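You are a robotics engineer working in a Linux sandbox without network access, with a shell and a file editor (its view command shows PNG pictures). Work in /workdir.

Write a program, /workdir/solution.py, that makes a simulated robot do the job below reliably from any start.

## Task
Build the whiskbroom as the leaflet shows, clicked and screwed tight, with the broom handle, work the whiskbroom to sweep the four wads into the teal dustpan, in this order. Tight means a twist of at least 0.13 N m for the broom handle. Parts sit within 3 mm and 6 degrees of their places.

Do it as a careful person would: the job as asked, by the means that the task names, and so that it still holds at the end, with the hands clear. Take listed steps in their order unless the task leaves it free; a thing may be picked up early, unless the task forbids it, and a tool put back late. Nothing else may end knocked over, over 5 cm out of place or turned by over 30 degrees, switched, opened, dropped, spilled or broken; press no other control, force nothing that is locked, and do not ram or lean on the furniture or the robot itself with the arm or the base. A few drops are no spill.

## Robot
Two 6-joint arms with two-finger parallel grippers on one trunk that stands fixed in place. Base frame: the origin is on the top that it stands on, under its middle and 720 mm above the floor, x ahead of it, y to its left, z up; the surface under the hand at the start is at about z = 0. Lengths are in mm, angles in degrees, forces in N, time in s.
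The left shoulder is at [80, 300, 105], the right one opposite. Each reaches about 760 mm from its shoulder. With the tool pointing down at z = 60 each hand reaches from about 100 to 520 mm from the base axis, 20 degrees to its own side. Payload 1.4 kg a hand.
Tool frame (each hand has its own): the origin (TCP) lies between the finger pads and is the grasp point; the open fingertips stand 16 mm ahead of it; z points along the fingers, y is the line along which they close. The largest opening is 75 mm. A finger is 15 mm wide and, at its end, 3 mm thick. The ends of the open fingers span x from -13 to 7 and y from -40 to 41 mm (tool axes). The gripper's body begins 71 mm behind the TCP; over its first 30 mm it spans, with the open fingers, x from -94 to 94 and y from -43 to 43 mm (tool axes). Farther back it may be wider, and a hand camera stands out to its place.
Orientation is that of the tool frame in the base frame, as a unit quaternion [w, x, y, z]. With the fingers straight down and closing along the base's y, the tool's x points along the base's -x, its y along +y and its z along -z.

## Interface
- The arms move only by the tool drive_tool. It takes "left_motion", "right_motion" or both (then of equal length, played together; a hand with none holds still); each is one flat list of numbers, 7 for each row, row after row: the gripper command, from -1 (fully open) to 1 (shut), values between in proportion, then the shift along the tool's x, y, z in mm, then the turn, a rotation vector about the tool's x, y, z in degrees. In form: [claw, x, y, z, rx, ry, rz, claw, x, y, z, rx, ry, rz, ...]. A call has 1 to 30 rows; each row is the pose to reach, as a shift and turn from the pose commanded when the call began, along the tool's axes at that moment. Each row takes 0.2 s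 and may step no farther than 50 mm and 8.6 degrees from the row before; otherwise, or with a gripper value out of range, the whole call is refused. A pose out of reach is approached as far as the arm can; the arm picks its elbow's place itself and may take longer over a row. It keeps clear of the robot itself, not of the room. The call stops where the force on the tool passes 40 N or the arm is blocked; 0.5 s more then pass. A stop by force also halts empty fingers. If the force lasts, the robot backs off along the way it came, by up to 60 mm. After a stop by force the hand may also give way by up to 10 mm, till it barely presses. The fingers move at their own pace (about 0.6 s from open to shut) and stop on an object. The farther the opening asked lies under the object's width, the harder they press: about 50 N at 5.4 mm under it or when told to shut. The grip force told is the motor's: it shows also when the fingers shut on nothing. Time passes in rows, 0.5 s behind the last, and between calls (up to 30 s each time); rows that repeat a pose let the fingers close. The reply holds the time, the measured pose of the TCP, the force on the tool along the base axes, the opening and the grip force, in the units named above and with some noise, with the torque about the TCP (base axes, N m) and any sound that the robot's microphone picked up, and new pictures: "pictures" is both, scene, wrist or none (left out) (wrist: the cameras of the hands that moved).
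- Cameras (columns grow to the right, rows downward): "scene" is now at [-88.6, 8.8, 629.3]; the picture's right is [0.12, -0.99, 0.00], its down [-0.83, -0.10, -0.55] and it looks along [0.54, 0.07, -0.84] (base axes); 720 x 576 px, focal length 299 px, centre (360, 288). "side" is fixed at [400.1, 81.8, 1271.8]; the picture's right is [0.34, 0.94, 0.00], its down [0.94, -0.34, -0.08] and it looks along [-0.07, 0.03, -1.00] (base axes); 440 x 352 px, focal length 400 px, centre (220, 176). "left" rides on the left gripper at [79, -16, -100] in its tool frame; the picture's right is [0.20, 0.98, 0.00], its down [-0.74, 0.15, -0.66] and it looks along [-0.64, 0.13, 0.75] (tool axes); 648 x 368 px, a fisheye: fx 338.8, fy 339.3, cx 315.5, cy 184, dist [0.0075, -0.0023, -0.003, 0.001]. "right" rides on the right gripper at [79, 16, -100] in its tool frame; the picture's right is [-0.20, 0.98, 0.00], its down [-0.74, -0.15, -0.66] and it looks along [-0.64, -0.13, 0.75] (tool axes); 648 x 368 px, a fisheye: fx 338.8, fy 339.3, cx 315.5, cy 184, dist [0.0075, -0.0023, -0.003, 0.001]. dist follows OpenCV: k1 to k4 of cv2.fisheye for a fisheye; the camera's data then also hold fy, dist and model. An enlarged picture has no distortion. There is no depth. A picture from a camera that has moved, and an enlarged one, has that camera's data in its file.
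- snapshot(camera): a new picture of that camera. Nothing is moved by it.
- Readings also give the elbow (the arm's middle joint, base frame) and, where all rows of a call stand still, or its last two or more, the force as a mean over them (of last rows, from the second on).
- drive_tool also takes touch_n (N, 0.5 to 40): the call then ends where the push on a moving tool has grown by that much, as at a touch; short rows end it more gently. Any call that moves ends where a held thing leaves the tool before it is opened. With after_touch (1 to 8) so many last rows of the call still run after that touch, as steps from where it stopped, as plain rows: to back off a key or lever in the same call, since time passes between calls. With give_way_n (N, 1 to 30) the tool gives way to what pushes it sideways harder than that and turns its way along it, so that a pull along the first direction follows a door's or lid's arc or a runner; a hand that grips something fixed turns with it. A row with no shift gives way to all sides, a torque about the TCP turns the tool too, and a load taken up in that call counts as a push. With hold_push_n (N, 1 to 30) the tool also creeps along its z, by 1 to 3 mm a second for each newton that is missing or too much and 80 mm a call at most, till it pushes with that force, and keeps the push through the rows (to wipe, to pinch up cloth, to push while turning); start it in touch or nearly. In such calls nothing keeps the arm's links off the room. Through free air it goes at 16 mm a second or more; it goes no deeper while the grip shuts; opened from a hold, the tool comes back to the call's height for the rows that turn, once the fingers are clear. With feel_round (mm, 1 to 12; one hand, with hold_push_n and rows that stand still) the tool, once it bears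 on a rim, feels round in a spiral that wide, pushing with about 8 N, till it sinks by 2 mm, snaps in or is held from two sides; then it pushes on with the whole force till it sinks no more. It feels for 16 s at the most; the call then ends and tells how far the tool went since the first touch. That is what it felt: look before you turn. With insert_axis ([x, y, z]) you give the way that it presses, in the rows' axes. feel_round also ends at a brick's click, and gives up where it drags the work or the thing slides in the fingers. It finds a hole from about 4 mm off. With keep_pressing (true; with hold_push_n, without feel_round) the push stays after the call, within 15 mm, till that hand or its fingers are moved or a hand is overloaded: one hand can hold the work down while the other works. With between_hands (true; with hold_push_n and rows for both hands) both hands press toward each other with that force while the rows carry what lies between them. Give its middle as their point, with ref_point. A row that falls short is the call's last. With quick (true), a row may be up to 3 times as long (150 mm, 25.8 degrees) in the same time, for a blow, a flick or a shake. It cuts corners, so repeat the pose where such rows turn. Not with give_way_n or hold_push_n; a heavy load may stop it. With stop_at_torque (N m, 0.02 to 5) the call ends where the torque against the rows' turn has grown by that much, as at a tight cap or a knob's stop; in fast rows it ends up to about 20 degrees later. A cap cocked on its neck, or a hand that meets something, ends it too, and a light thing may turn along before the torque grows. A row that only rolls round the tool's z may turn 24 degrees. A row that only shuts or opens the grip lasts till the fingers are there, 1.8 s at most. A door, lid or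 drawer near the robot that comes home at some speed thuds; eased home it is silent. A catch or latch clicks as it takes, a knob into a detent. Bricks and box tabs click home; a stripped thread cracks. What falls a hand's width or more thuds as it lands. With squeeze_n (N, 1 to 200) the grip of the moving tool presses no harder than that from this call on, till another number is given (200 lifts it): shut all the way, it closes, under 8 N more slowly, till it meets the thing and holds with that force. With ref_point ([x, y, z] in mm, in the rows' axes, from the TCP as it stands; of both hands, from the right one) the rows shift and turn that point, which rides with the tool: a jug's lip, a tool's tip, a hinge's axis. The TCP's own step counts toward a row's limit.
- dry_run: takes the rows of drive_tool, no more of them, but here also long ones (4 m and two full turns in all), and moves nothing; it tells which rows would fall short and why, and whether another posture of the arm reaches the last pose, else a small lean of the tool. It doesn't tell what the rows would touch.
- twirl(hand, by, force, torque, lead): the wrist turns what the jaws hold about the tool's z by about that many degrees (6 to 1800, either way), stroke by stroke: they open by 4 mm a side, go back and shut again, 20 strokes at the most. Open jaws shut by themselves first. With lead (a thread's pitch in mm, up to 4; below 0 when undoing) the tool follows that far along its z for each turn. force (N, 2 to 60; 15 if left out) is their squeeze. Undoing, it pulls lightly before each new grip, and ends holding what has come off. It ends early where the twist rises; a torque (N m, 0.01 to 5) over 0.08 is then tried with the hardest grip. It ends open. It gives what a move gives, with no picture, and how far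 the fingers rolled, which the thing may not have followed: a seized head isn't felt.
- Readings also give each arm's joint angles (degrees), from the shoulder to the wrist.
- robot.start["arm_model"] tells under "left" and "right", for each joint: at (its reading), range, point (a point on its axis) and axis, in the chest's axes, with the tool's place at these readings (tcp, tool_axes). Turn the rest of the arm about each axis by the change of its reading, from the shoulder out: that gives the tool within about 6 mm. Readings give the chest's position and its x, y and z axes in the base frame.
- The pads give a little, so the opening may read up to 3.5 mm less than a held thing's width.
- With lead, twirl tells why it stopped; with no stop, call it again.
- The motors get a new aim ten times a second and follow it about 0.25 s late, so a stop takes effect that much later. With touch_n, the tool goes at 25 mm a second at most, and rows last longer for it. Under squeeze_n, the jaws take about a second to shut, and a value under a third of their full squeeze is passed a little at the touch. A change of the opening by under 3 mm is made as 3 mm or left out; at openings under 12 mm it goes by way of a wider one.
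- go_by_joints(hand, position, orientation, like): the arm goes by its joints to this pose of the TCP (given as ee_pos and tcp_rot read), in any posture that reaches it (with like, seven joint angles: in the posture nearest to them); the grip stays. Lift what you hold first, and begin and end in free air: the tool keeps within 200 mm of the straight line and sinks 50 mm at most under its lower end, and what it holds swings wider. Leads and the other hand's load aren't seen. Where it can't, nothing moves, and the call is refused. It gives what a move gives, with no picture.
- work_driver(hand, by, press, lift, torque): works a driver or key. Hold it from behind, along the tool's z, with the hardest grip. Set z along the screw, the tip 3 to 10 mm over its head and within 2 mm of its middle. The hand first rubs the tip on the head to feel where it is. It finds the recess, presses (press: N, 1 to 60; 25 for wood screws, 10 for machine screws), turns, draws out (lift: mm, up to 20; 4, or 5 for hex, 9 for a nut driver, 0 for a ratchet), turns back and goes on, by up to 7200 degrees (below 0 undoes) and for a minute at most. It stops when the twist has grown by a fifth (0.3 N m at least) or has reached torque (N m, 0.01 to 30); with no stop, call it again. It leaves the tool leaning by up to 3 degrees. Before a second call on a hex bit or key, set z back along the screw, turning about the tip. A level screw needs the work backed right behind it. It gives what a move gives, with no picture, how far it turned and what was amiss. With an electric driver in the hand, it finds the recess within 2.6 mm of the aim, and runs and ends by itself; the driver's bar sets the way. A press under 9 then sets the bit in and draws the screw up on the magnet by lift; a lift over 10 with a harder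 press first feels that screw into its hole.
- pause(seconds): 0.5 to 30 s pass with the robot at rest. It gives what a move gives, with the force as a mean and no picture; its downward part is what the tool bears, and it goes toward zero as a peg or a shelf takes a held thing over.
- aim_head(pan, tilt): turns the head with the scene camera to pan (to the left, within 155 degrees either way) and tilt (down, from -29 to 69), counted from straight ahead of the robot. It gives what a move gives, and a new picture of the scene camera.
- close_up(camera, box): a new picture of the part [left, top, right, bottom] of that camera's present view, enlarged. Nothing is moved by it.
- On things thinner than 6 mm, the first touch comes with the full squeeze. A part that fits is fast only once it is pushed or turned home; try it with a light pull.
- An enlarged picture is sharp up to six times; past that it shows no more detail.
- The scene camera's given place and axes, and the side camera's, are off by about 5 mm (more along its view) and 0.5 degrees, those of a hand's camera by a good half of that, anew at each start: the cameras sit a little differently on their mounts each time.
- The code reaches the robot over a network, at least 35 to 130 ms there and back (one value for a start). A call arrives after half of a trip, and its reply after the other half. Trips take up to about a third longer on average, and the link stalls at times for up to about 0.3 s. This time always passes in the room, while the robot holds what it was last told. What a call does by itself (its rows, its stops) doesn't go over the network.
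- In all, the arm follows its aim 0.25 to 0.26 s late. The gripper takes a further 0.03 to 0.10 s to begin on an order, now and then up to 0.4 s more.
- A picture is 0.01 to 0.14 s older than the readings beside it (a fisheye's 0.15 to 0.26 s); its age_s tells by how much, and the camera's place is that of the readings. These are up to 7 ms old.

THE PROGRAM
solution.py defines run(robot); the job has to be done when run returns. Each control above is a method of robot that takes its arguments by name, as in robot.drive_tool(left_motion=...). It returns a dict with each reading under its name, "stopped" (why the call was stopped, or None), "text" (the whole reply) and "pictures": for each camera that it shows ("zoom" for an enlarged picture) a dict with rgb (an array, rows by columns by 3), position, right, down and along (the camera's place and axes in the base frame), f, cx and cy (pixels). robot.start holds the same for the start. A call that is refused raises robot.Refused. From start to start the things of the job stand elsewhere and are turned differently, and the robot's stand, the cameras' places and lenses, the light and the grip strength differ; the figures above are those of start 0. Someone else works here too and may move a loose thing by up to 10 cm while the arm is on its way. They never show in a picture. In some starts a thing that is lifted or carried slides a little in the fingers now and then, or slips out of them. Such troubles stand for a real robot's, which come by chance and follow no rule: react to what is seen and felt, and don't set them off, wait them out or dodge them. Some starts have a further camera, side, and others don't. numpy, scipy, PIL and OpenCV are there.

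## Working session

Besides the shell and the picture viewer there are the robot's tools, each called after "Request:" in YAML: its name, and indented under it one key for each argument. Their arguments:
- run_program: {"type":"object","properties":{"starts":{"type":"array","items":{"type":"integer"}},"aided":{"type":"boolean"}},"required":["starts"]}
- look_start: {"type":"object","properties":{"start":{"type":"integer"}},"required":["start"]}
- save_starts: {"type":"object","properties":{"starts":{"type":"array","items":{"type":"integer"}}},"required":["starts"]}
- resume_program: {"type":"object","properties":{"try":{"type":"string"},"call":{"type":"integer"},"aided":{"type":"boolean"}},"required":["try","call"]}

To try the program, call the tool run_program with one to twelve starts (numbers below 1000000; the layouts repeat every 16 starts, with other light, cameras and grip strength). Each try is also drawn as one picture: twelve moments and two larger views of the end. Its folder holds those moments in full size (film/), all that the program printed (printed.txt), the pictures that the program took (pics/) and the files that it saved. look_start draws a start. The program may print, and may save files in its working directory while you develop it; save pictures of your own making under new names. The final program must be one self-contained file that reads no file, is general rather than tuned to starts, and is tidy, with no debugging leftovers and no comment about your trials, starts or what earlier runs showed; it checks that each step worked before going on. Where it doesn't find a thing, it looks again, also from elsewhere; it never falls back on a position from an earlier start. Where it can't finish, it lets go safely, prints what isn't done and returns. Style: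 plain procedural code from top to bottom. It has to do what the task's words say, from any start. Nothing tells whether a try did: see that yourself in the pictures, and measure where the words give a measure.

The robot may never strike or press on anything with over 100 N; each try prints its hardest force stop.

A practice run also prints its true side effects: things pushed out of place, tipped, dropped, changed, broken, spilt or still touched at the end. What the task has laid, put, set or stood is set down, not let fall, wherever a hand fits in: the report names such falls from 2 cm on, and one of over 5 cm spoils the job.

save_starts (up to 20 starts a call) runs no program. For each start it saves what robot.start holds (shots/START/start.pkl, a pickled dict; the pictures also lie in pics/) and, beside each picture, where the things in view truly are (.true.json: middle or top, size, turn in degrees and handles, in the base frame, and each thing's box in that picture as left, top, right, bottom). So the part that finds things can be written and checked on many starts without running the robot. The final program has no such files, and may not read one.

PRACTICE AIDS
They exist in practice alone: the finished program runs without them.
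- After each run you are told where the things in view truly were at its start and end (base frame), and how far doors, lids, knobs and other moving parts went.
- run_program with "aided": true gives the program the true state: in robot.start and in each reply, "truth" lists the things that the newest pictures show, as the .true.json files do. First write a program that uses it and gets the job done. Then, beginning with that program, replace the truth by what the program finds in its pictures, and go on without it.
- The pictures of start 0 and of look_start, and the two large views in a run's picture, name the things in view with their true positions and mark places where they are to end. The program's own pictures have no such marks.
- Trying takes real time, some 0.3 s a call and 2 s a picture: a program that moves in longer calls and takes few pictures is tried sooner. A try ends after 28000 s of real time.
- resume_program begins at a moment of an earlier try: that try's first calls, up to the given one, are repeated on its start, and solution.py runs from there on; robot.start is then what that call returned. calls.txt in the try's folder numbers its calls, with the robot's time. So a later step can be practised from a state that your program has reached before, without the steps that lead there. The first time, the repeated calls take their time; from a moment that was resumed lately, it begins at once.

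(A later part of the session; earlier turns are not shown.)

```bash
cd /workdir; cat src/70_fetch.py
```

```text
# ---------------------------------------------------------------- fetching parts


def study_from_here(hand, target, radius):
    """A picture of a place; a wide one from the same spot tells where exactly the camera is."""
    view, wide = take_picture(hand, target, radius), take_picture(hand)
    if fix_on_kit(wide):
        view["camera"] = wide["camera"]
    return view


def study(hand, target, radius, distance, toward=None, **options):
    go_to_look(hand, target, radius, distance, toward, **options)
    return study_from_here(hand, target, radius)


def direction_of(view, target):
    return unit(target - view["camera"][:3, 3])


def inspect(hand, name):
    """Look closely at a part from two sides; tells whether it is near where it was last seen."""
    middle, radius = middle_of(name, pose_of(name)), PARTS[name]["radius"]
    views = []
    for side in (-1, 1):
        toward = carry(turn_z(heading(middle - true_links(hand, PARKED[hand])[0][:3, 3]) + 45 * side), (1, 0, -1))
        views.append(study(hand, middle, radius + 20, 130 + 1.3 * radius, toward, but=[name],
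                           apart=[direction_of(view, middle) for view in views]))
    pose, fit = best_pose(name, views, middle, [world["things"].pop(name)["pose"]])
    if fit > 0.5:
        put_part(name, pose)
    return fit > 0.5


def search(name):
    """Find a part anew, first near where it was last seen and then all over the table."""
    world["things"].pop(name, None)
    world["in holder"].discard(name)
    last = world["last seen"][name]
    areas = [(x, y) for x in (-200, 0) for y in (-350, -120, 120, 350)]
    areas.sort(key=lambda area: length(area - last[:2]))
    for centre, radius in [(last[:2], 140), (last[:2], 250)] + [(area, 180) for area in areas]:
        hand = "left" if centre[1] > 0 else "right"
        park(OTHER[hand])
        put_thing("parts' space", [drum((radius, 0), (radius, 80))], shift(*centre, 0))
        world["searches"] += 1
        views = []
        for around in (-110, 0, 110):
            toward = carry(turn_z(around + wrap(37 * world["searches"], 90)), (0.45, 0, -1))
            try:
                views.append(study(hand, (*centre, 12), radius, 170 + 0.6 * radius, toward, slack=15))
            except Trouble:
                continue
        del world["things"]["parts' space"]
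        if len(views) > 1:
            find_parts([name], views, centre, radius)
        if name in world["things"]:
            return
    raise Trouble(f"the {name} was not found")


def last_look(hand, name):
    """The small motion that brings a part from where it was seen to where it shows now; None if it is gone."""
    pose = pose_of(name)
    middle = middle_of(name, pose)
    views = [take_picture(hand, middle, PARTS[name]["radius"] + 15)]
    doubt = np.array([1.5, 1.5, 0.7, 0.2, 0.2, 1])
    motion, share = fit_edges(views, {name: pose}, shift(middle), doubt, 3)
    moved = climb(name, patches(name, views, middle), pose, [0, 1])[1]
    other, other_share = fit_edges(views, {name: moved}, shift(middle), doubt, 3)
    if other_share > share + 0.1 and length((other @ moved - motion @ pose)[:3, 3]) > 4:
        return None
    return motion if share > 0.25 else None


def take(hand, name, tool, width):
    """Close the fingers on a part at a pose of the tool, after a last look at it."""
    set_jaws(hand, width + SPARE_WIDTH)
    travel(hand, joints_along(hand, [backed(tool)])[0])
    rest(hand)
    arms[hand]["taken from"] = [] if name in world["in holder"] else [pose_of(name)]
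    world["in holder"].discard(name)
    motion = last_look(hand, name)
    if motion is None:
        raise Trouble(f"the {name} is not where it was seen")
    pose, tool = motion @ pose_of(name), motion @ tool
    glide(hand, backed(tool, 8), 6)
    settle(hand, backed(tool, 8), tool, np.zeros(3), 1.2)
    set_jaws(hand, 0)
    if abs(opening(hand) - width + 1) > 4:
        set_jaws(hand, width + SPARE_WIDTH)
        glide(hand, backed(tool))
        raise Trouble(f"the fingers missed the {name}")
    arms[hand]["gripped"] = opening(hand)
    off_middle = carry(inverse(tool_now(hand)), tool[:3, 3])[1]
    hold(hand, name, shift(-off_middle * tool[:3, 1]) @ pose)


def tool_for(hand, pose):
    """The tool's pose that brings the held part to a pose."""
    return pose @ inverse(arms[hand]["held"][1])


def release(hand, pose):
    """Open the fingers on a part that rests at a pose and take the hand away."""
    name, tool = held(hand)[0], tool_now(hand)
    let_go(hand, opening(hand) + SPARE_WIDTH, pose)
    on_stick = name in ("handle", "sleeve", "cap", "broom") and pose[2, 2] > 0.9 and tool[2, 3] > 150
    glide(hand, tool @ shift(0, 0, -35) if on_stick else backed(tool), 6)


def set_down(hand, pose):
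    """Stand the held part at a pose and take the hand away."""
    travel(hand, joints_along(hand, [shift(0, 0, 18) @ tool_for(hand, pose)])[0])
    rest(hand)
    check_hold(hand, [take_picture(hand, middle_of(*held(hand)), PARTS[held(hand)[0]]["radius"] + 10)])
    tool = tool_for(hand, pose)
    glide(hand, shift(0, 0, 5) @ tool, 4)
    glide(hand, shift(0, 0, -0.7) @ tool, 1.5)
    release(hand, pose)


def put_aside(hand):
    """Set the held part down where it was taken from or at a free place, whichever suits the grip."""
    name = held(hand)[0]
    clearance = clearance_test(hand, FLOORS)
    around = hand_balls(opening(hand) + SPARE_WIDTH)
    floors = [planes for floor in FLOORS for planes in world["things"][floor]["planes"]]
    twins = world["grips"][name]["twins"]
    for pose in arms[hand]["taken from"] + [place["pose"] @ twin for place in spare_stations(name) for twin in twins]:
        tool = tool_for(hand, pose)
        joints = [joints_for(hand, step, 3) for step in (tool, shift(0, 0, 18) @ tool, backed(tool))]
        if all(step is not None for step in joints) and (gaps(floors, carry(tool, around[:, :3])) - around[:, 3]).min() > -0.5:
            if min(clearance(joints[0]), clearance_test(hand)(joints[1])) > 5:
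                return set_down(hand, pose)
    raise Trouble(f"no place was found to put the {name} down")


def held(hand):
    return arms[hand]["held"][0], held_pose(hand)


def check_hold(hand, views):
    """Measure how the part sits in the fingers; if it fits badly where it was, try where it may have slid."""
    name, pose = held(hand)
    tool = tool_now(hand)

    def fit(start):
        motion, share = fit_edges(views, {name: start}, tool, np.array([3, 1, 3, 1, 5, 1.0]), 4)
        return share, motion @ start

    share, fitted = fit(pose)
    if share < 0.7 * arms[hand].get("best share", 0.6):
        slides = [shift(x, 0, z) @ turn_y(tip) for x in (-7, 0, 7) for z in (-3, 4, 11) for tip in range(-20, 21, 5)]
        small = patches(name, views, middle_of(name, pose))
        seeds = sorted((tool @ slide @ inverse(tool) @ pose for slide in slides), key=lambda seed: -colour_score(name, small, seed))
        other_share, other = max((fit(seed) for seed in seeds[:10]), key=lambda result: result[0])
        if other_share > share + 0.1:
            share, fitted = other_share, other
    arms[hand]["best share"] = max(share, arms[hand].get("best share", 0))
    hold(hand, name, fitted)
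    return share


def choose_hand(name, goal):
    """The nearer hand if it finds a way to bring a part to its station, else the other one."""
    near = "left" if middle_of(name, pose_of(name))[1] > 0 else "right"
    for hand in (near, OTHER[near]):
        if arms[OTHER[hand]]["watching"] and name in TUFTS and can_move(hand, name, goal):
            return hand
        park(OTHER[hand])
        if can_move(hand, name, goal):
            return hand
    del world["things"][name]
    raise Trouble(f"neither hand found a way to take the {name}")


def fetch(hand, name, goal):
    """Take a part so that it can be brought to its station; gives the pose that it is to have there."""
    for _ in range(4):
        if name not in world["in holder"] and not inspect(hand, name):
            raise Trouble(f"the {name} is not where it was seen")
        lift = shift(0, 0, 100 if name == "broom" else 45)
        tool, width, pose, at_goal = plan_move(hand, name, station(pose_of(name), lift), goal)
        take(hand, name, tool, width)
        glide(hand, lift @ tool_now(hand), 6)
        if at_goal:
            return pose
        set_down(hand, pose)
    raise Trouble(f"the {name} could not be taken the right way")


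# ---------------------------------------------------------------- fitting parts


def post_watcher(hand, joint, radius):
    """Bring the other hand's camera to where it sees the work from the side and is out of the way."""
    tuft = arms[hand]["held"][0] in TUFTS
    put_thing("work space", [block((-250, 60), (-140, 140), (0, 330)) if tuft else drum((60, 0), (60, 330))])
    sight = carry(turn_z(heading(tool_now(hand)[:3, 2]) + 90 * SIDE[hand]), (1, 0, -0.35))
    try:
        study(OTHER[hand], joint, radius, 260 if tuft else 210, sight, slack=15, but=world["built"])
    finally:
        del world["things"]["work space"]
    arms[OTHER[hand]]["watching"] = True


def look_at_broom(hand, point, radius):
    """A picture of the broom round a point; it corrects the arm's idea of where the broom stands."""
    view = take_picture(hand, point, radius)
    built = {name: pose_of(name) for name in world["built"]}
    motion, view["share"] = fit_edges([view], built, shift(point), np.array([1.5, 1.5, 1.5, 0.4, 0.4, 0.4]), 3)
    if view["share"] > 0.25:
        view["camera"] = inverse(motion) @ view["camera"]
        arms[hand]["calibration"][:3] -= carry(motion, point) - point
    return view


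def watch_joint(hand, joint, radius):
    """Measure with both cameras where the held part is over the broom."""
    views = [look_at_broom(side, joint, radius) for side in (hand, OTHER[hand])]
    check_hold(hand, views)
    name, pose = held(hand)
    if name == "cap":
        hold(hand, name, fit_edges(views, {name: pose}, pose, np.array([0.2, 0.2, 0.2, 0.2, 0.2, 10]), 1.5)[0] @ pose)


def bearing(hand, tool, point, force):
    """The joint aims with which the tool, touching at a pose, bears straight down at a point."""
    joints = joints_along(hand, [shift(0, 0, -0.12 * force) @ tool])[0]
    return np.clip(joints + lead_for(hand, joints, point, -force * UP), JOINT_RANGE[:, 0] + 1, JOINT_RANGE[:, 1] - 1)


def push(hand, tool, point, force):
    """Bear down on a point and ease off again; tells whether something snapped home."""
    shares = (0, 0.25, 0.5, 0.75, 0.9, 1, 1, 1, 1, 0.6, 0.3, 0)
    play(hand, [bearing(hand, tool, point, force * share) for share in shares])
    return "snap" in world["heard"] or "click" in world["heard"]


def lower(hand, pose, way, lead, step):
    """Take the held part straight down from a pose, with the joints' lead that brought it there."""
    depths = np.r_[np.linspace(0, way, int(abs(way) / step) + 2)[1:], way]
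    play(hand, list(aims_along(hand, [tool_for(hand, shift(0, 0, -depth) @ pose) for depth in depths]) + lead))


def enter(hand, seat, entry, radius, least):
    """Bring the held part's underside onto what takes it, by least mm or more, and give the joints' lead.

    entry is the way from their first meeting to the seat. A tuft is lined up above its neighbours' heads.
    """
    name = arms[hand]["held"][0]
    rim = shift(0, 0, entry) @ seat
    hover = 16 if name in TUFTS else 2.5
    travel(hand, joints_along(hand, [tool_for(hand, shift(0, 0, hover + 8) @ rim)])[0])
    look = carry(rim, (0, 0, radius / 3))
    if not arms[OTHER[hand]]["watching"]:
        post_watcher(hand, look, radius)
    rest(hand)
    watch_joint(hand, look, radius)
    glide(hand, tool_for(hand, shift(0, 0, hover + 6.5) @ rim), 4)
    lead = None
    for attempt in range(7):
        start, goal = (tool_for(hand, shift(0, 0, height) @ rim) for height in (hover + 6.5, hover))
        lead = settle(hand, start, goal, arms[hand]["held"][1][:3, 3], 0.5, shake=1, lead=lead)
        watch_joint(hand, look, radius)
        off = change_between(rim, held_pose(hand))
        if length(off[:2]) < (1.2 if name in TUFTS else 0.7) + 0.1 * attempt and abs(off[5]) < 2.5 + attempt:
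            lower(hand, shift(0, 0, hover) @ rim, hover + 6.5, lead, 2)
            if name in TUFTS:
                watch_joint(hand, look, radius)
            off = change_between(rim, held_pose(hand))
            if off[2] < -least and length(off[:2]) < 3.5:
                return lead
            lower(hand, held_pose(hand), off[2] - hover - 6.5, lead, 4)
    raise Trouble(f"the {name} did not go on")


# ---------------------------------------------------------------- building the broom

# For each part: the height of its seat, the way that it goes in to get there, how far it must go
# in without a push, the size of the view on the joint, and the pushes with which it snaps home.
JOINTS = {**{name: (16.7, 84.3, 4, 60, (17, 24, 30)) for name in TUFTS},
          "shoulder": (101, 12.7, 4, 90, (20, 26, 32)),
          "collar": (155, 22, 4, 35, ()),
          "handle": (167.5, 9.5, 3.3, 30, ()),
          "sleeve": (227.3, 55.2, 3.5, 30, ()),
          "cap": (274.7, 7.8, 2, 30, (12, 17, 24))}
SLOT_OF = dict(zip(TUFTS, (3, 4, 5, 2, 1, 0)))
ORDER = [TUFTS[i] for i in (0, 3, 1, 4, 5, 2)] + ["shoulder", "collar", "handle", "sleeve", "cap"]
TUFT_DROP = 18
LEAST_TWIST = 0.17


def holder_of(name):
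    return next((hand for hand in SIDE if arms[hand].get("held", [None])[0] == name), None)


def seat_station(name):
    height, entry = JOINTS[name][:2]
    if name in TUFTS:
        return station(shift(0, SLOTS[SLOT_OF[name]], height + TUFT_DROP), shift(0, 0, 92), weak=np.inf)
    strokes = [turn_z(-angle) for angle in (30, 60, 90) if name == "handle"]
    return station(shift(0, 0, height), shift(0, 0, entry + 11), *strokes, weak=3, steepest=60 if name == "cap" else 180)


def put_on(name):
    """Fetch a part and let it down on the broom as far as it goes without a push."""
    height, entry, least, radius, _ = JOINTS[name]
    if holder_of(name) is None:
        if name not in world["things"]:
            search(name)
        world["hand"] = choose_hand(name, seat_station(name))
        world["seat"] = fetch(world["hand"], name, seat_station(name))
        world["seat"][2, 3] = height
    hand, seat = world["hand"], world["seat"]
    lead = enter(hand, seat, entry, radius, least)
    world["heard"], world["grip"] = "", shift(0, 0, -height) @ tool_for(hand, seat)
    if name != "handle":
        lower(hand, shift(0, 0, entry - 6.5) @ seat, entry - 6.5 - TUFT_DROP * (name in TUFTS), lead, 5 if name in TUFTS else 3)
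    world["put on"] = name


def height_seen(hand, name, pose, radius):
    """How high a part that is about at a pose on the broom truly sits, or None if it is not there."""
    view = look_at_broom(hand, pose[:3, 3] + 2.5 * UP if name == "handle" else middle_of(name, pose), radius)
    motion, share = fit_edges([view], {name: pose}, pose, np.array([0.3, 0.3, 3, 0.5, 0.5, 0.01]), 2.5)
    return (motion @ pose)[2, 3] if share > 0.3 else None


def check_seat(hand, name, seat, within):
    """Make sure by looking that a part that has been let go sits on its seat; else it is to be fetched anew."""
    radius = JOINTS[name][3]
    seen = height_seen(OTHER[hand], name, seat, radius) if arms[OTHER[hand]]["watching"] else None
    for side in (-1, 1):
        if seen is None or abs(seen - seat[2, 3]) > within:
            go_to_look(hand, middle_of(name, seat), radius, 170, (1, 0.5 * side, -0.6), but=[name])
            seen = height_seen(hand, name, seat, radius)
    if seen is None or abs(seen - seat[2, 3]) > within:
        world["put on"] = None
        raise Trouble(f"the {name} does not sit home")


def press_tuft(hand, name, seat):
    """Let a tuft go in its slot and press it home with the shut fingertips."""
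    if holder_of(name):
        let_go(hand, opening(hand) + 10, seat)
        glide(hand, shift(0, 0, 15) @ tool_now(hand), 6)
    set_jaws(hand, 0)
    head, tip = carry(seat, (0, 0, 97)), np.array([5, 0, 15.5])
    clearance, options = clearance_test(hand, [name]), []
    for toward in range(-90, 91, 15):
        for lean in range(12, 50, 6):
            top = leaning(head, toward, lean) @ shift(-tip)
            joints = joints_for(hand, shift(0, 0, 22) @ top, 3)
            if joints is not None and clearance(joints) > 8:
                room = joint_room(joints + lead_for(hand, joints, head, -24 * UP))
                options.append((np.abs(joints - read_joints(hand)).max() / 25 + lean / 15 + max(0, 3 - room), toward, top))
    if not options:
        raise Trouble(f"the {hand} hand found no way to press the {name}")
    top = min(options, key=lambda option: option[0])[2]
    for _ in range(2):
        travel(hand, joints_along(hand, [shift(0, 0, 22) @ top])[0])
        glide(hand, shift(0, 0, 10) @ top, 5)
        settle(hand, shift(0, 0, 10) @ top, shift(0, 0, 3) @ top, tip, 1.5)
        snapped = any(push(hand, top, head, force) for force in JOINTS[name][4])
        glide(hand, shift(0, 0, 30) @ top, 6)
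        if snapped:
            return
    check_seat(hand, name, seat, 0.6)


def snap_on(hand, name, seat):
    """Push a part home until it clicks; a weak grip is first changed for a firm one."""
    if holder_of(name) and arms[hand]["gripped"] < 15:
        release(hand, shift(0, 0, max(0, held_pose(hand)[2, 3] - seat[2, 3])) @ seat)
    if not holder_of(name):
        park(OTHER[hand])
        here = station(pose_of(name), shift(0, 0, JOINTS[name][1] + 11), weak=np.inf, steepest=55)
        take(hand, name, *plan_move(hand, name, here, here)[:2])
    if not any(push(hand, tool_for(hand, seat), seat[:3, 3], force) for force in JOINTS[name][4]):
        world["put on"] = None
        raise Trouble(f"the {name} did not click")
    release(hand, seat)


def slide_on(hand, name, seat):
    """Bring a loose fit to rest on its seat."""
    if holder_of(name):
        push(hand, tool_for(hand, seat), seat[:3, 3], 6)
        release(hand, seat)
    check_seat(hand, name, seat, 2.5)


def screw_on(hand, name, seat):
    """Turn the handle down its stud, stroke by stroke with the whole hand going round it, until it is tight."""
    park(OTHER[hand])
    grip = world["grip"]
    if holder_of(name):
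        note_release(hand, held_pose(hand))
    height = pose_of(name)[2, 3]
    if opening(hand) > 30:
        travel(hand, joints_along(hand, [shift(0, 0, height) @ grip @ shift(0, 0, -35)])[0])
        glide(hand, shift(0, 0, height) @ grip, 5)
        set_jaws(hand, 0, 40)
    clearance = clearance_test(hand, ("shoulder", "collar", name), 41)

    def farthest(angles):
        for angle, beyond in zip(angles, angles[1:]):
            joints = joints_for(hand, shift(0, 0, height) @ turn_z(beyond) @ grip, 3)
            if joints is None or clearance(joints) < 8:
                return angle
        return angles[-1]

    begin_at, end_at = farthest(range(0, 45, 5)), farthest(range(0, -135, -5))
    angle, twists, tight = 0, world.setdefault("twists", []), 0
    for _ in range(int(2400 / max(begin_at - end_at, 40))):
        angles = np.r_[np.linspace(angle, end_at, (angle - end_at) // 7 + 2), end_at]
        poses = [shift(0, 0, height + (a - angle) * 1.5 / 360) @ turn_z(a) @ grip for a in angles]
        follow(hand, poses, np.array([bearing(hand, pose, height * UP, 2) - joints_for(hand, pose, 0.8) for pose in poses]))
        twists.append(world["reading"][hand + "_moment"][2])
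        set_jaws(hand, 39)
        seen = height_seen(hand, name, shift(0, 0, max(height - 0.4, seat[2, 3])), 28)
        height = height if seen is None else seen
        put_part(name, shift(0, 0, height))
        tight += twists[-1] > np.percentile(twists, 30) + LEAST_TWIST and height < seat[2, 3] + 2
        angle = begin_at if tight < 2 else (begin_at + end_at) // 2
        angles = np.r_[np.linspace(end_at, angle, (angle - end_at) // 7 + 2), angle]
        follow(hand, [shift(0, 0, height) @ turn_z(a) @ grip for a in angles])
        if tight == 2:
            put_part(name, seat)
            return glide(hand, tool_now(hand) @ shift(0, 0, -35), 6)
        set_jaws(hand, 0, 40)
    raise Trouble("the handle did not get tight")


def add_part(name):
    """Fetch a part, put it on the broom and make it fast."""
    if world["put on"] != name:
        put_on(name)
    fasten = press_tuft if name in TUFTS else screw_on if name == "handle" else snap_on if JOINTS[name][4] else slide_on
    fasten(world["hand"], name, world["seat"])
    world["built"].append(name)
```

```bash
cd /workdir; cat src/50_move.py src/55_grip.py
```

```text
# ---------------------------------------------------------------- keeping clear


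def put_thing(name, shape, pose=np.eye(4)):
    """Note where a thing stands, so that the arms keep clear of it."""
    world["things"][name] = {"shape": shape, "pose": pose, "planes": placed_planes(shape, pose)}


def put_part(name, pose):
    put_thing(name, PARTS[name]["shape"], pose)
    world["last seen"][name] = middle_of(name, pose)


def pose_of(name):
    return world["things"][name]["pose"]


def all_solids(but=()):
    return [planes for name, thing in world["things"].items() if name not in but for planes in thing["planes"]]


def skin(shape, spacing):
    """Points along all edges of a shape and across its faces."""
    points = []
    for body in shape:
        corners = body["corners"]
        for a, b, c in corners[ConvexHull(corners).simplices]:
            n = int(max(length(b - a), length(c - a), length(c - b)) / spacing * 1.5) + 1
            points += [a + ((b - a) * i + (c - a) * j) / n for i in range(n + 1) for j in range(n + 1 - i)]
    points = np.array(points)
    return np.vstack([body["corners"] for body in shape]
                     + [points[np.unique(np.floor(points / spacing), axis=0, return_index=True)[1]]])


def balls(points, radius):
    return np.c_[points, np.full(len(points), radius)]


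FINGER_SKIN = skin(finger_shape(0, 1), 9)
HAND_BALLS = np.vstack([balls([(x, y, -77) for x in (-79, -55, -30, -8) for y in (-32, -11, 11, 32)], 14),
                        balls([(-72, 0, -95)], 22), balls([(-44, 0, z) for z in (-105, -125, -145, -170)], 32)])
LINK_BALLS = ((0, balls([(0, 0, z) for z in (-80, -40, 0)], 55)),
              (1, balls([(0, 0, z) for z in range(0, 265, 44)], 48)),
              (2, np.vstack([balls([(-60, 0, z) for z in range(35, 246, 35)], 45), balls([(-35, 0, -5)], 70)])),
              (3, balls([(0, 0, 37)], 42)))


def robot_balls(hand, joints, width):
    """Balls that fill the arm, the gripper and what it holds; those of the arm's foot come first."""
    arm = arms[hand]
    poses = links(hand, joints + arm["calibration"][OFFSET])
    base = base_pose(arm["calibration"])
    finger = FINGER_SKIN + (0, width / 2, 0)
    camera = carry(camera_mount(hand, arm["calibration"]), (0, 0, -10))
    on_tool = np.vstack([balls([camera], 21), balls(np.linspace(camera, (-44, 0, -113), 7)[1:5], 11), HAND_BALLS,
                         balls(finger, 0), balls(finger * (1, -1, 1), 0), arm["load"]])
    return np.vstack([np.c_[carry(base @ poses[link], group[:, :3]), group[:, 3]]
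                      for link, group in LINK_BALLS + ((6, on_tool),)])


def clearance_test(hand, but=(), width=None):
    """A function that tells how far the arm stays from everything at given joint angles."""
    solids = all_solids(but)
    width = opening(hand) if width is None else width
    other = robot_balls(OTHER[hand], read_joints(OTHER[hand]), opening(OTHER[hand]))
    other = np.vstack([other[other[:, 3] > 0], other[other[:, 3] == 0][::12] + (0, 0, 0, 8)])
    foot, arm_count = 10, sum(len(group) for _, group in LINK_BALLS)

    def gap_between(a, b):
        return (cdist(a[:, :3], b[:, :3]) - a[:, 3:] - b[:, 3]).min()

    def clearance(joints):
        own = robot_balls(hand, joints, width)
        free = own[foot:]
        return min((gaps(solids, free[:, :3]) - free[:, 3]).min(), gap_between(own, other) - 40,
                   gap_between(own[arm_count:], own[:foot]) - 5,
                   gap_between(own[arm_count:arm_count + 1], own[foot:arm_count]) + 15)

    return clearance


# ---------------------------------------------------------------- moving

SHAKE = np.array([1, -0.8, -0.9, -1.8, 2, 2])
MOST_LEAD = np.array([0.7, 1.1, 1.2, 1.9, 1.6, 1.5])
CARRYING_SPEED = 0.6


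def play(hand, aims, **options):
    """Send joint aims as rows, with more rows put in where a step would be too long."""
    arm = arms[hand]
    aims = [aim for a, b in zip([arm["aim"]] + aims, aims) for aim in np.linspace(a, b, int(stride(hand, a, b) / 1.06) + 2)[1:]]
    for first in range(0, len(aims), 30):
        back = inverse(links(hand, arm["aim"])[-1])
        rows = []
        for aim in aims[first:first + 30]:
            step = back @ links(hand, aim)[-1]
            rows += [arm["claw"], *step[:3, 3], *turn_vector(step)]
            note_aim(hand, aim)
        reply = call("drive_tool", **{hand + "_motion": [float(x) for x in rows]}, pictures="none", **options)
        why = reply["stopped"] or next((key for key in reply if "out of reach" in key), None)
        if why:
            arm["aim"], arm["astray"] = read_joints(hand), True
            raise Trouble(f"the {hand} arm did not get through: {why}")


def anchor(hand):
    """After a stop, make the robot's aim agree again with the one that rows are counted from."""
    arm = arms[hand]
    if arm.pop("astray", False):
        pose = links(hand, arm["aim"])[-1]
        vector = np.radians(turn_vector(pose))
        call("go_by_joints", hand=hand, position=pose[:3, 3].tolist(), like=list(world["reading"][hand + "_joint angles"]),
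             orientation=[math.cos(length(vector) / 2), *(unit(vector) * math.sin(length(vector) / 2)).tolist()])


def stride(hand, a, b):
    """How many rows at full speed lie between two sets of joint angles."""
    change = change_between(links(hand, a)[-1], links(hand, b)[-1])
    return max(length(change[:3]) / 44, length(change[3:]) / 7.6, np.abs(a - b).max() / 9)


def timed(hand, corners, speed):
    """Joint aims, one for each row, that ease along a path at a share of the full speed."""
    fine = [corners[0]]
    for a, b in zip(corners, corners[1:]):
        fine += list(np.linspace(a, b, int(np.abs(a - b).max() / 3) + 2)[1:])
    way = np.cumsum([0] + [stride(hand, a, b) + 1e-9 for a, b in zip(fine, fine[1:])]) / speed
    for count in range(1, 1000):
        steps = np.minimum(1, 0.4 * np.minimum(np.arange(count) + 1, count - np.arange(count) - 0.3))
        if steps.sum() >= way[-1]:
            break
    marks = np.cumsum(steps) / steps.sum() * way[-1]
    return list(np.array([np.interp(marks, way, column) for column in np.array(fine).T]).T)


def find_path(hand, goal, margin, but=()):
    """Corners of a path to the goal's joint angles that keeps a margin except near its ends, or None."""
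    clearance = clearance_test(hand, but)
    ends = (read_joints(hand), goal)
    end_gaps = [clearance(end) - 1.5 for end in ends]

    def is_clear(a, b):
        way, part = max(length((b - a) * JOINT_LEVER), 1), 0.0
        while True:
            joints = a + (b - a) * min(part, 1)
            gap = clearance(joints)
            if gap < min(margin, *(end_gap + 0.04 * length((joints - end) * JOINT_LEVER)
                                   for end, end_gap in zip(ends, end_gaps))):
                return False
            if part >= 1:
                return True
            part += max(0.8 * gap, 8) / way

    if end_gaps[1] < -2:
        return None
    if is_clear(*ends):
        return list(ends)
    chance = np.random.default_rng(0)
    trees = [[[end]] for end in ends]
    for attempt in range(700):
        tree, other = trees[attempt % 2], trees[1 - attempt % 2]
        path = tree[chance.integers(len(tree))]
        step = chance.normal(size=6) * chance.uniform(1, 12) * (1, 1, 1, 1, 1.5, 2.5)
        via = path[-1] + step + chance.uniform(-12, 0) * np.array([0, 1, 0, chance.uniform(-1, 0.5), 0, 0])
        via = np.clip(via, JOINT_RANGE[:, 0] + 2.5, JOINT_RANGE[:, 1] - 2.5)
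        if joint_room(via) < 2 or not is_clear(path[-1], via):
            continue
        tree.append(path + [via])
        nearest = min(other, key=lambda path: length((path[-1] - via) * JOINT_LEVER))
        for meeting in (nearest, other[chance.integers(len(other))]):
            if is_clear(via, meeting[-1]):
                corners = (tree[-1] + meeting[::-1])[::1 - 2 * (attempt % 2)]
                short = [0]
                while short[-1] < len(corners) - 1:
                    short.append(next(i for i in range(len(corners) - 1, short[-1], -1)
                                      if i == short[-1] + 1 or is_clear(corners[short[-1]], corners[i])))
                return [corners[i] for i in short]
    return None


def travel(hand, goal, but=()):
    """Take the arm through free air to the goal's joint angles."""
    corners = find_path(hand, goal, world["margin"], but) or find_path(hand, goal, world["margin"] / 3, but)
    if corners is None:
        raise Trouble(f"the {hand} arm found no clear way")
    arms[hand]["watching"] = False
    speed = CARRYING_SPEED if "held" in arms[hand] else 1.0
    play(hand, timed(hand, [arms[hand]["aim"]] + corners[1:], speed) + [goal])
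    anchor(hand)


def joints_along(hand, poses):
    joints = [joints_for(hand, pose, spare=0.8) for pose in poses]
    if any(step is None for step in joints):
        raise Trouble(f"the {hand} arm does not reach that far")
    return joints


def aims_along(hand, poses):
    """The joint aims that hold the tool at poses against the weight of what it carries."""
    return np.array([joints - load_torques(hand, links(hand, joints)) / STIFFNESS for joints in joints_along(hand, poses)])


def poses_between(a, b, step):
    change = change_between(a, b)
    count = int(max(length(change[:3]) / step, length(change[3:]) / min(6, step))) + 1
    return [nudged(a, change * (i + 1) / count) for i in range(count)]


def follow(hand, poses, leads=0):
    """Lead the tool through poses, one for each row, pulling each joint ahead by its friction."""
    joints, aims = read_joints(hand), aims_along(hand, poses)
    steps = np.diff(aims, axis=0, prepend=[joints - load_torques(hand, links(hand, joints)) / STIFFNESS])
    play(hand, list(aims + FRICTION_LAG * np.clip(steps / 0.06, -1, 1) + leads))


def glide(hand, goal, step=8.0):
    """Move the tool in a straight line, by about step mm a row."""
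    follow(hand, poses_between(tool_now(hand), goal, step))


def come_in(hand, start, goal, lead, shake=0):
    """Go back to a pose and come from there to the goal, with a lead on each joint.

    Friction leaves the same error each time, and more surely so if all joints are
    shaken loose first. Gives the lead that would have made up for the error.
    """
    far, near = aims_along(hand, [start, goal]) + lead
    loose = far + SHAKE
    play(hand, [far] + [loose, loose, far, far] * shake + [(far + near) / 2, near, near])
    return lead + joints_along(hand, [goal])[0] - arms[hand]["calibration"][PLAY] * arm_state(hand)[2] - read_joints(hand)


def settle(hand, start, goal, point, within, shake=0, tries=4, lead=None):
    """Come in to a pose again and again until a point that rides with the tool is where it should be.

    Height counts less than the place seen from above. Gives the joints' lead.
    """
    far, near = joints_along(hand, [start, goal])
    if lead is None:
        lead = FRICTION_LAG * np.clip((near - far) / 0.3, -1, 1)
    for attempt in range(tries):
        better = come_in(hand, start, goal, lead, shake)
        now = tool_now(hand)
        miss = length((carry(now, point) - carry(goal, point)) * (1, 1, 0.5))
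        if max(miss, length(change_between(now, goal)[3:]) / 1.3) < within * (1 + attempt / 8) or attempt == tries - 1:
            return lead
        lead = np.clip(lead + (better - lead) * (1 if attempt == 0 else 0.6), -MOST_LEAD, MOST_LEAD)


def set_jaws(hand, width, squeeze=200):
    """Open or shut the fingers with the arm at rest."""
    arms[hand]["claw"] = float(np.clip(1 - width / 37.5, -1, 1))
    play(hand, [arms[hand]["aim"]], squeeze_n=squeeze)


def hold(hand, name, pose):
    """Note that a part, which is now at this pose, rides in the hand."""
    world["things"].pop(name, None)
    in_tool = inverse(tool_now(hand)) @ pose
    arms[hand]["held"] = name, in_tool
    arms[hand]["load"] = balls(carry(in_tool, skin(PARTS[name]["shape"], 9)), 0)


def held_pose(hand):
    return tool_now(hand) @ arms[hand]["held"][1]


def note_release(hand, pose):
    """Note that the held part is no longer in the hand but at a pose."""
    put_part(arms[hand].pop("held")[0], pose)
    arms[hand]["load"] = np.zeros((0, 4))
    arms[hand].pop("best share", None)


def let_go(hand, width, pose):
    note_release(hand, pose)
    set_jaws(hand, width)


# ---------------------------------------------------------------- looking


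def go_to_look(hand, target, radius, distance, toward=None, slack=25.0, but=(), apart=()):
    """Bring the hand's camera to a clear view of a ball round the target.

    toward is the wanted direction of the view; apart lists directions to keep away from.
    """
    arm = arms[hand]
    target = np.asarray(target, float)
    mount = camera_mount(hand, arm["calibration"])
    clearance = clearance_test(hand)
    screens = all_solids(UNSEEN + tuple(but)) + sum(hand_solids(OTHER[hand]).values(), [])
    here = read_joints(hand)
    chance = np.random.default_rng(len(arm["fixes"]))
    probes = target + np.vstack([circle(0.7 * radius, 0, 12), circle(0.35 * radius, 0, 6), (0, 0, 0)])
    sideways = max(0.05, 0.7 - radius / distance)
    options = []
    for attempt in range(2500):
        if len(options) >= 30 or (attempt > 1000 and options):
            break
        wanted = -UP if toward is None else unit(toward)
        direction = unit(wanted + chance.normal(size=3) * np.radians(slack) * 0.6 * (1 + attempt / 1500))
        far = distance * chance.uniform(0.9, 1.2 + attempt / 2500)
        in_camera = unit([chance.uniform(-sideways, sideways), chance.uniform(-0.5, -0.2), 1])
        camera = frame(target - far * direction, direction, chance.normal(size=3)) @ inverse(frame((0, 0, 0), in_camera, (1, 0, 0)))
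        joints = joints_for(hand, camera @ inverse(mount), spare=3)
        if joints is None or any(angle_between(direction, other) < 30 for other in apart):
            continue
        if clearance(joints) < world["margin"] + 3:
            continue
        fingers = placed_planes(gripper_shape(opening(hand)), camera @ inverse(mount))
        covered = hidden(screens + fingers, camera[:3, 3], probes).mean()
        options.append((angle_between(direction, wanted) / slack + 3 * far / distance + 8 * covered
                        + np.abs(joints - here).max() / 90, attempt, joints))
    for _, _, joints in sorted(options)[:4]:
        if find_path(hand, joints, world["margin"]) is not None:
            travel(hand, joints)
            return rest(hand)
    raise Trouble(f"the {hand} camera found no place to look from")


def rest(hand):
    """Wait until the arm has stopped swinging."""
    for _ in range(3):
        before = read_pose(hand)
        call("pause", seconds=0.5)
        if length(change_between(before, read_pose(hand)) * (1, 1, 1, 3, 3, 3)) < 0.8:
            break


# ---------------------------------------------------------------- choosing a grip


def hand_balls(width):
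    finger = FINGER_SKIN + (0, width / 2, 0)
    return np.vstack([HAND_BALLS, balls(finger, 0), balls(finger * (1, -1, 1), 0)])


def grips(name, twins, firm, weak=(), axis=np.eye(4)):
    """The ways to hold a part, firm ones and such as only carry it, and the turns that leave it looking the same.

    Each kind is the height on the axis that is gripped, how far along the pads that is,
    the width there, the headings from which it may be taken, and a cost.
    """
    solids = placed_planes(PARTS[name]["shape"], np.eye(4))
    options = []
    for kind in [*firm, *weak]:
        height, depth, width, headings, cost = kind
        around = hand_balls(width + 3)
        for toward in headings:
            for lean in range(-132, 133, 3):
                tool = axis @ leaning((0, 0, height), toward, lean) @ shift(0, 0, -depth)
                if (gaps(solids, carry(tool, around[:, :3])) - 1.2 * around[:, 3]).min() > 0:
                    options.append((tool, width, cost + abs(lean) / 40, kind in weak))
    return {**dict(zip(("tools", "widths", "costs", "weak"), map(np.array, zip(*options)))), "twins": np.array(twins)}


def all_grips():
    half, round_ = [np.eye(4), turn_z(180)], [turn_z(yaw) for yaw in range(0, 360, 10)]

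    def flipped(height):
        return round_ + [shift(0, 0, height) @ turn_x(180) @ twin for twin in round_]

    sides = ((24.4, [0]), (18, [90]))
    tuft = grips(TUFTS[0], half, [(92, depth, *side, cost) for side in sides for depth, cost in ((9, 0), (12, 2))],
                 [(60, 11, 21, [0], 4), (77, 11, 11.6, [90], 4)])
    return {"shoulder": grips("shoulder", half, [(34, 6, 30, [90], 0)], [(68, 7, 10, range(0, 180, 15), 3)]),
            "collar": grips("collar", flipped(12), [(10.6, 9, 29, [0], 0), (6, 9, 29, [0], 0), (8, 12, 29, [0], 2)]),
            "handle": grips("handle", round_, [(48, 6, 21, [0], 0), (48, 10, 21, [0], 2)]),
            "sleeve": grips("sleeve", flipped(47), [(24, 6, 25.5, [0], 0), (38, 6, 25.5, [0], 0.5), (24, 10, 25.5, [0], 2)]),
            "cap": grips("cap", half, [(10.6, 9, 25, range(0, 180, 10), 0), (6, 10, 25, range(0, 180, 10), 0)]),
            "broom": grips("broom", half, [(170, 6, 21, range(0, 180, 5), 0)]),
            "dustpan": grips("dustpan", half[:1], [(way, 6, 21, range(-60, 61, 10), way / 20) for way in (30, 45, 60)],
                             axis=PAN_HANDLE),
            **{name: tuft for name in TUFTS}}


FLOORS = ("table", "mat", "holders")
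SPARE_WIDTH = 15


def backed(tool, way=35):
    """The pose from which the tool comes to a grip."""
    return shift(way * unit(UP - tool[:3, 2])) @ tool


def station(pose, *moves, weak=0.0, steepest=180):
    """A place for a part, with the motions that the hand must be able to make with it there.

    weak is what a weak grip costs there, and steepest the lean beyond which the tool pushes badly.
    """
    return {"pose": pose, "moves": moves or (shift(0, 0, 40),), "weak": weak, "steepest": steepest}


def hopeful_costs(hand, name, place):
    """What each grip on each twin of the part costs at a station, as far as reach and the ground tell."""
    ways = world["grips"][name]
    tools = place["pose"] @ ways["twins"][:, None] @ ways["tools"]
    joints = rough_joints(hand, tools)
    room = joint_room(joints)
    ok = room > 2.5
    for move in place["moves"]:
        room[ok] = np.minimum(room[ok], joint_room(rough_joints(hand, move @ tools[ok])))
        ok = room > 2.5
    half = np.broadcast_to(ways["widths"], ok.shape)[ok][:, None, None] / 2 + SPARE_WIDTH / 2
    corners = np.array([(x, side * y, z, 0, side) for side in (-1, 1) for x, y, z in ((6.5, 3, 15.5), (-6.5, 3, 15.5), (-94, 25, -51))]
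                       + [(*carry(camera_mount(hand, arms[hand]["calibration"]), (0, 0, -10)), 21, 0)])
    points = corners[:, :3] + half * np.outer(corners[:, 4], (0, 1, 0))
    points = points @ tools[ok][:, :3, :3].transpose(0, 2, 1) + tools[ok][:, None, :3, 3]
    floors = [planes for floor in FLOORS for planes in world["things"][floor]["planes"]]
    heights = gaps(floors, points.reshape(-1, 3)).reshape(-1, len(corners)) - corners[:, 3]
    costs = np.full(ok.shape, np.inf)
    costs[ok] = np.where(heights.min(1) > 0, 2 / (heights.min(1).clip(0) + 0.5) + 20 / room[ok] + 12 / (heights[:, 2:].min(1, initial=99, where=corners[2:, 2] < 0).clip(0) + 2)
                         + 10 * np.abs(tools[ok][:, 2, 1]) + np.abs(joints[ok][:, 4] - 90) / 30, np.inf)
    leans = np.degrees(np.arccos(-tools[..., 2, 2].clip(-1, 1)))
    return costs + np.where(ways["weak"], place["weak"], 0) + (leans - place["steepest"]).clip(0) / 5


def crowding(hand, name, place, tool, width):
    """What it costs that other things are near when the tool grips the part at a station."""
    clearance = clearance_test(hand, (name,) + FLOORS[:2], width + SPARE_WIDTH)
    gap = 10.0
    for pose in [tool, backed(tool), backed(tool, 15)] + [move @ tool for move in place["moves"]]:
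        joints = joints_for(hand, pose)
        gap = min(gap, -1 if joints is None else clearance(joints))
        if gap < 1:
            return np.inf
    return 10 / gap - 1


def spare_stations(name):
    """Free places where a part can be put down to be taken in another way."""
    part = PARTS[name]
    spots = [(-125, -40, MAT_TOP), (-125, 50, MAT_TOP)]
    points = skin(part["shape"], 12)
    others = all_solids((name,) + FLOORS)
    places = []
    for rest in part["rests"]:
        upright = rest[2, 2] > 0.99
        if upright and name in TUFTS:
            continue
        round_ = upright and len(world["grips"][name]["twins"]) > 2
        for spot in spots + [(x, y, HOLDER_TOP) for x, y in HOLDERS[:1] if upright and name == "cap"]:
            for yaw in range(0, 1 if round_ else 180 if upright else 360, 10 if upright else 30):
                pose = shift(spot) @ turn_z(yaw) @ rest
                if gaps(others, carry(pose, points)).min() > 15:
                    places.append(station(pose))
    return places


def plan_move(hand, name, here, goal):
    """Choose how to take a part and where to bring it: to the goal, or to where it can be taken better.

    Gives the tool's pose for the grip, the width gripped, the part's new pose and whether that is the goal.
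    """
    ways = world["grips"][name]
    places = [here, goal]
    costs = np.array([hopeful_costs(hand, name, place) for place in places]) + ways["costs"] / 2
    best, checked = costs.min(1), set()
    for _ in range(3000):
        to_go, take_up = [best[1]], []
        for _ in range(3 * (len(places) > 2)):
            take_up.append(best[2:] + to_go[-1])
            to_go.append((best[2:] + take_up[-1].min(1)[:, None]).min(0) + 8)
        totals = best[0] + np.array(to_go)
        if totals.min() > 22 and len(places) == 2:
            places += spare_stations(name)
            costs = np.concatenate([costs, [hopeful_costs(hand, name, place) + ways["costs"] / 2 for place in places[2:]]])
            best = costs.min(1)
            continue
        if totals.min() == np.inf:
            break
        regrips, grip = np.unravel_index(totals.argmin(), totals.shape)
        chain = [(0, grip)]
        for later in take_up[:regrips][::-1]:
            via = (best[2:, grip] + later.min(1)).argmin()
            chain += [(via + 2, grip), (via + 2, later[via].argmin())]
            grip = chain[-1][1]
        chain = [(i, costs[i, :, grip].argmin(), grip) for i, grip in chain + [(1, grip)]]
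        tools = [places[i]["pose"] @ ways["twins"][twin] @ ways["tools"][grip] for i, twin, grip in chain]
        if checked.issuperset(chain):
            return tools[0], ways["widths"][chain[0][2]], tools[1] @ inverse(tools[0]) @ here["pose"], regrips == 0
        for (i, twin, grip), tool in zip(chain, tools):
            if (i, twin, grip) not in checked:
                checked.add((i, twin, grip))
                costs[i, twin, grip] += crowding(hand, name, places[i], tool, ways["widths"][grip])
                best[i, grip] = costs[i, :, grip].min()
    raise Trouble(f"the {hand} hand found no way to take the {name}")


def can_move(hand, name, goal):
    try:
        return bool(plan_move(hand, name, station(pose_of(name)), goal))
    except Trouble:
        return False
```

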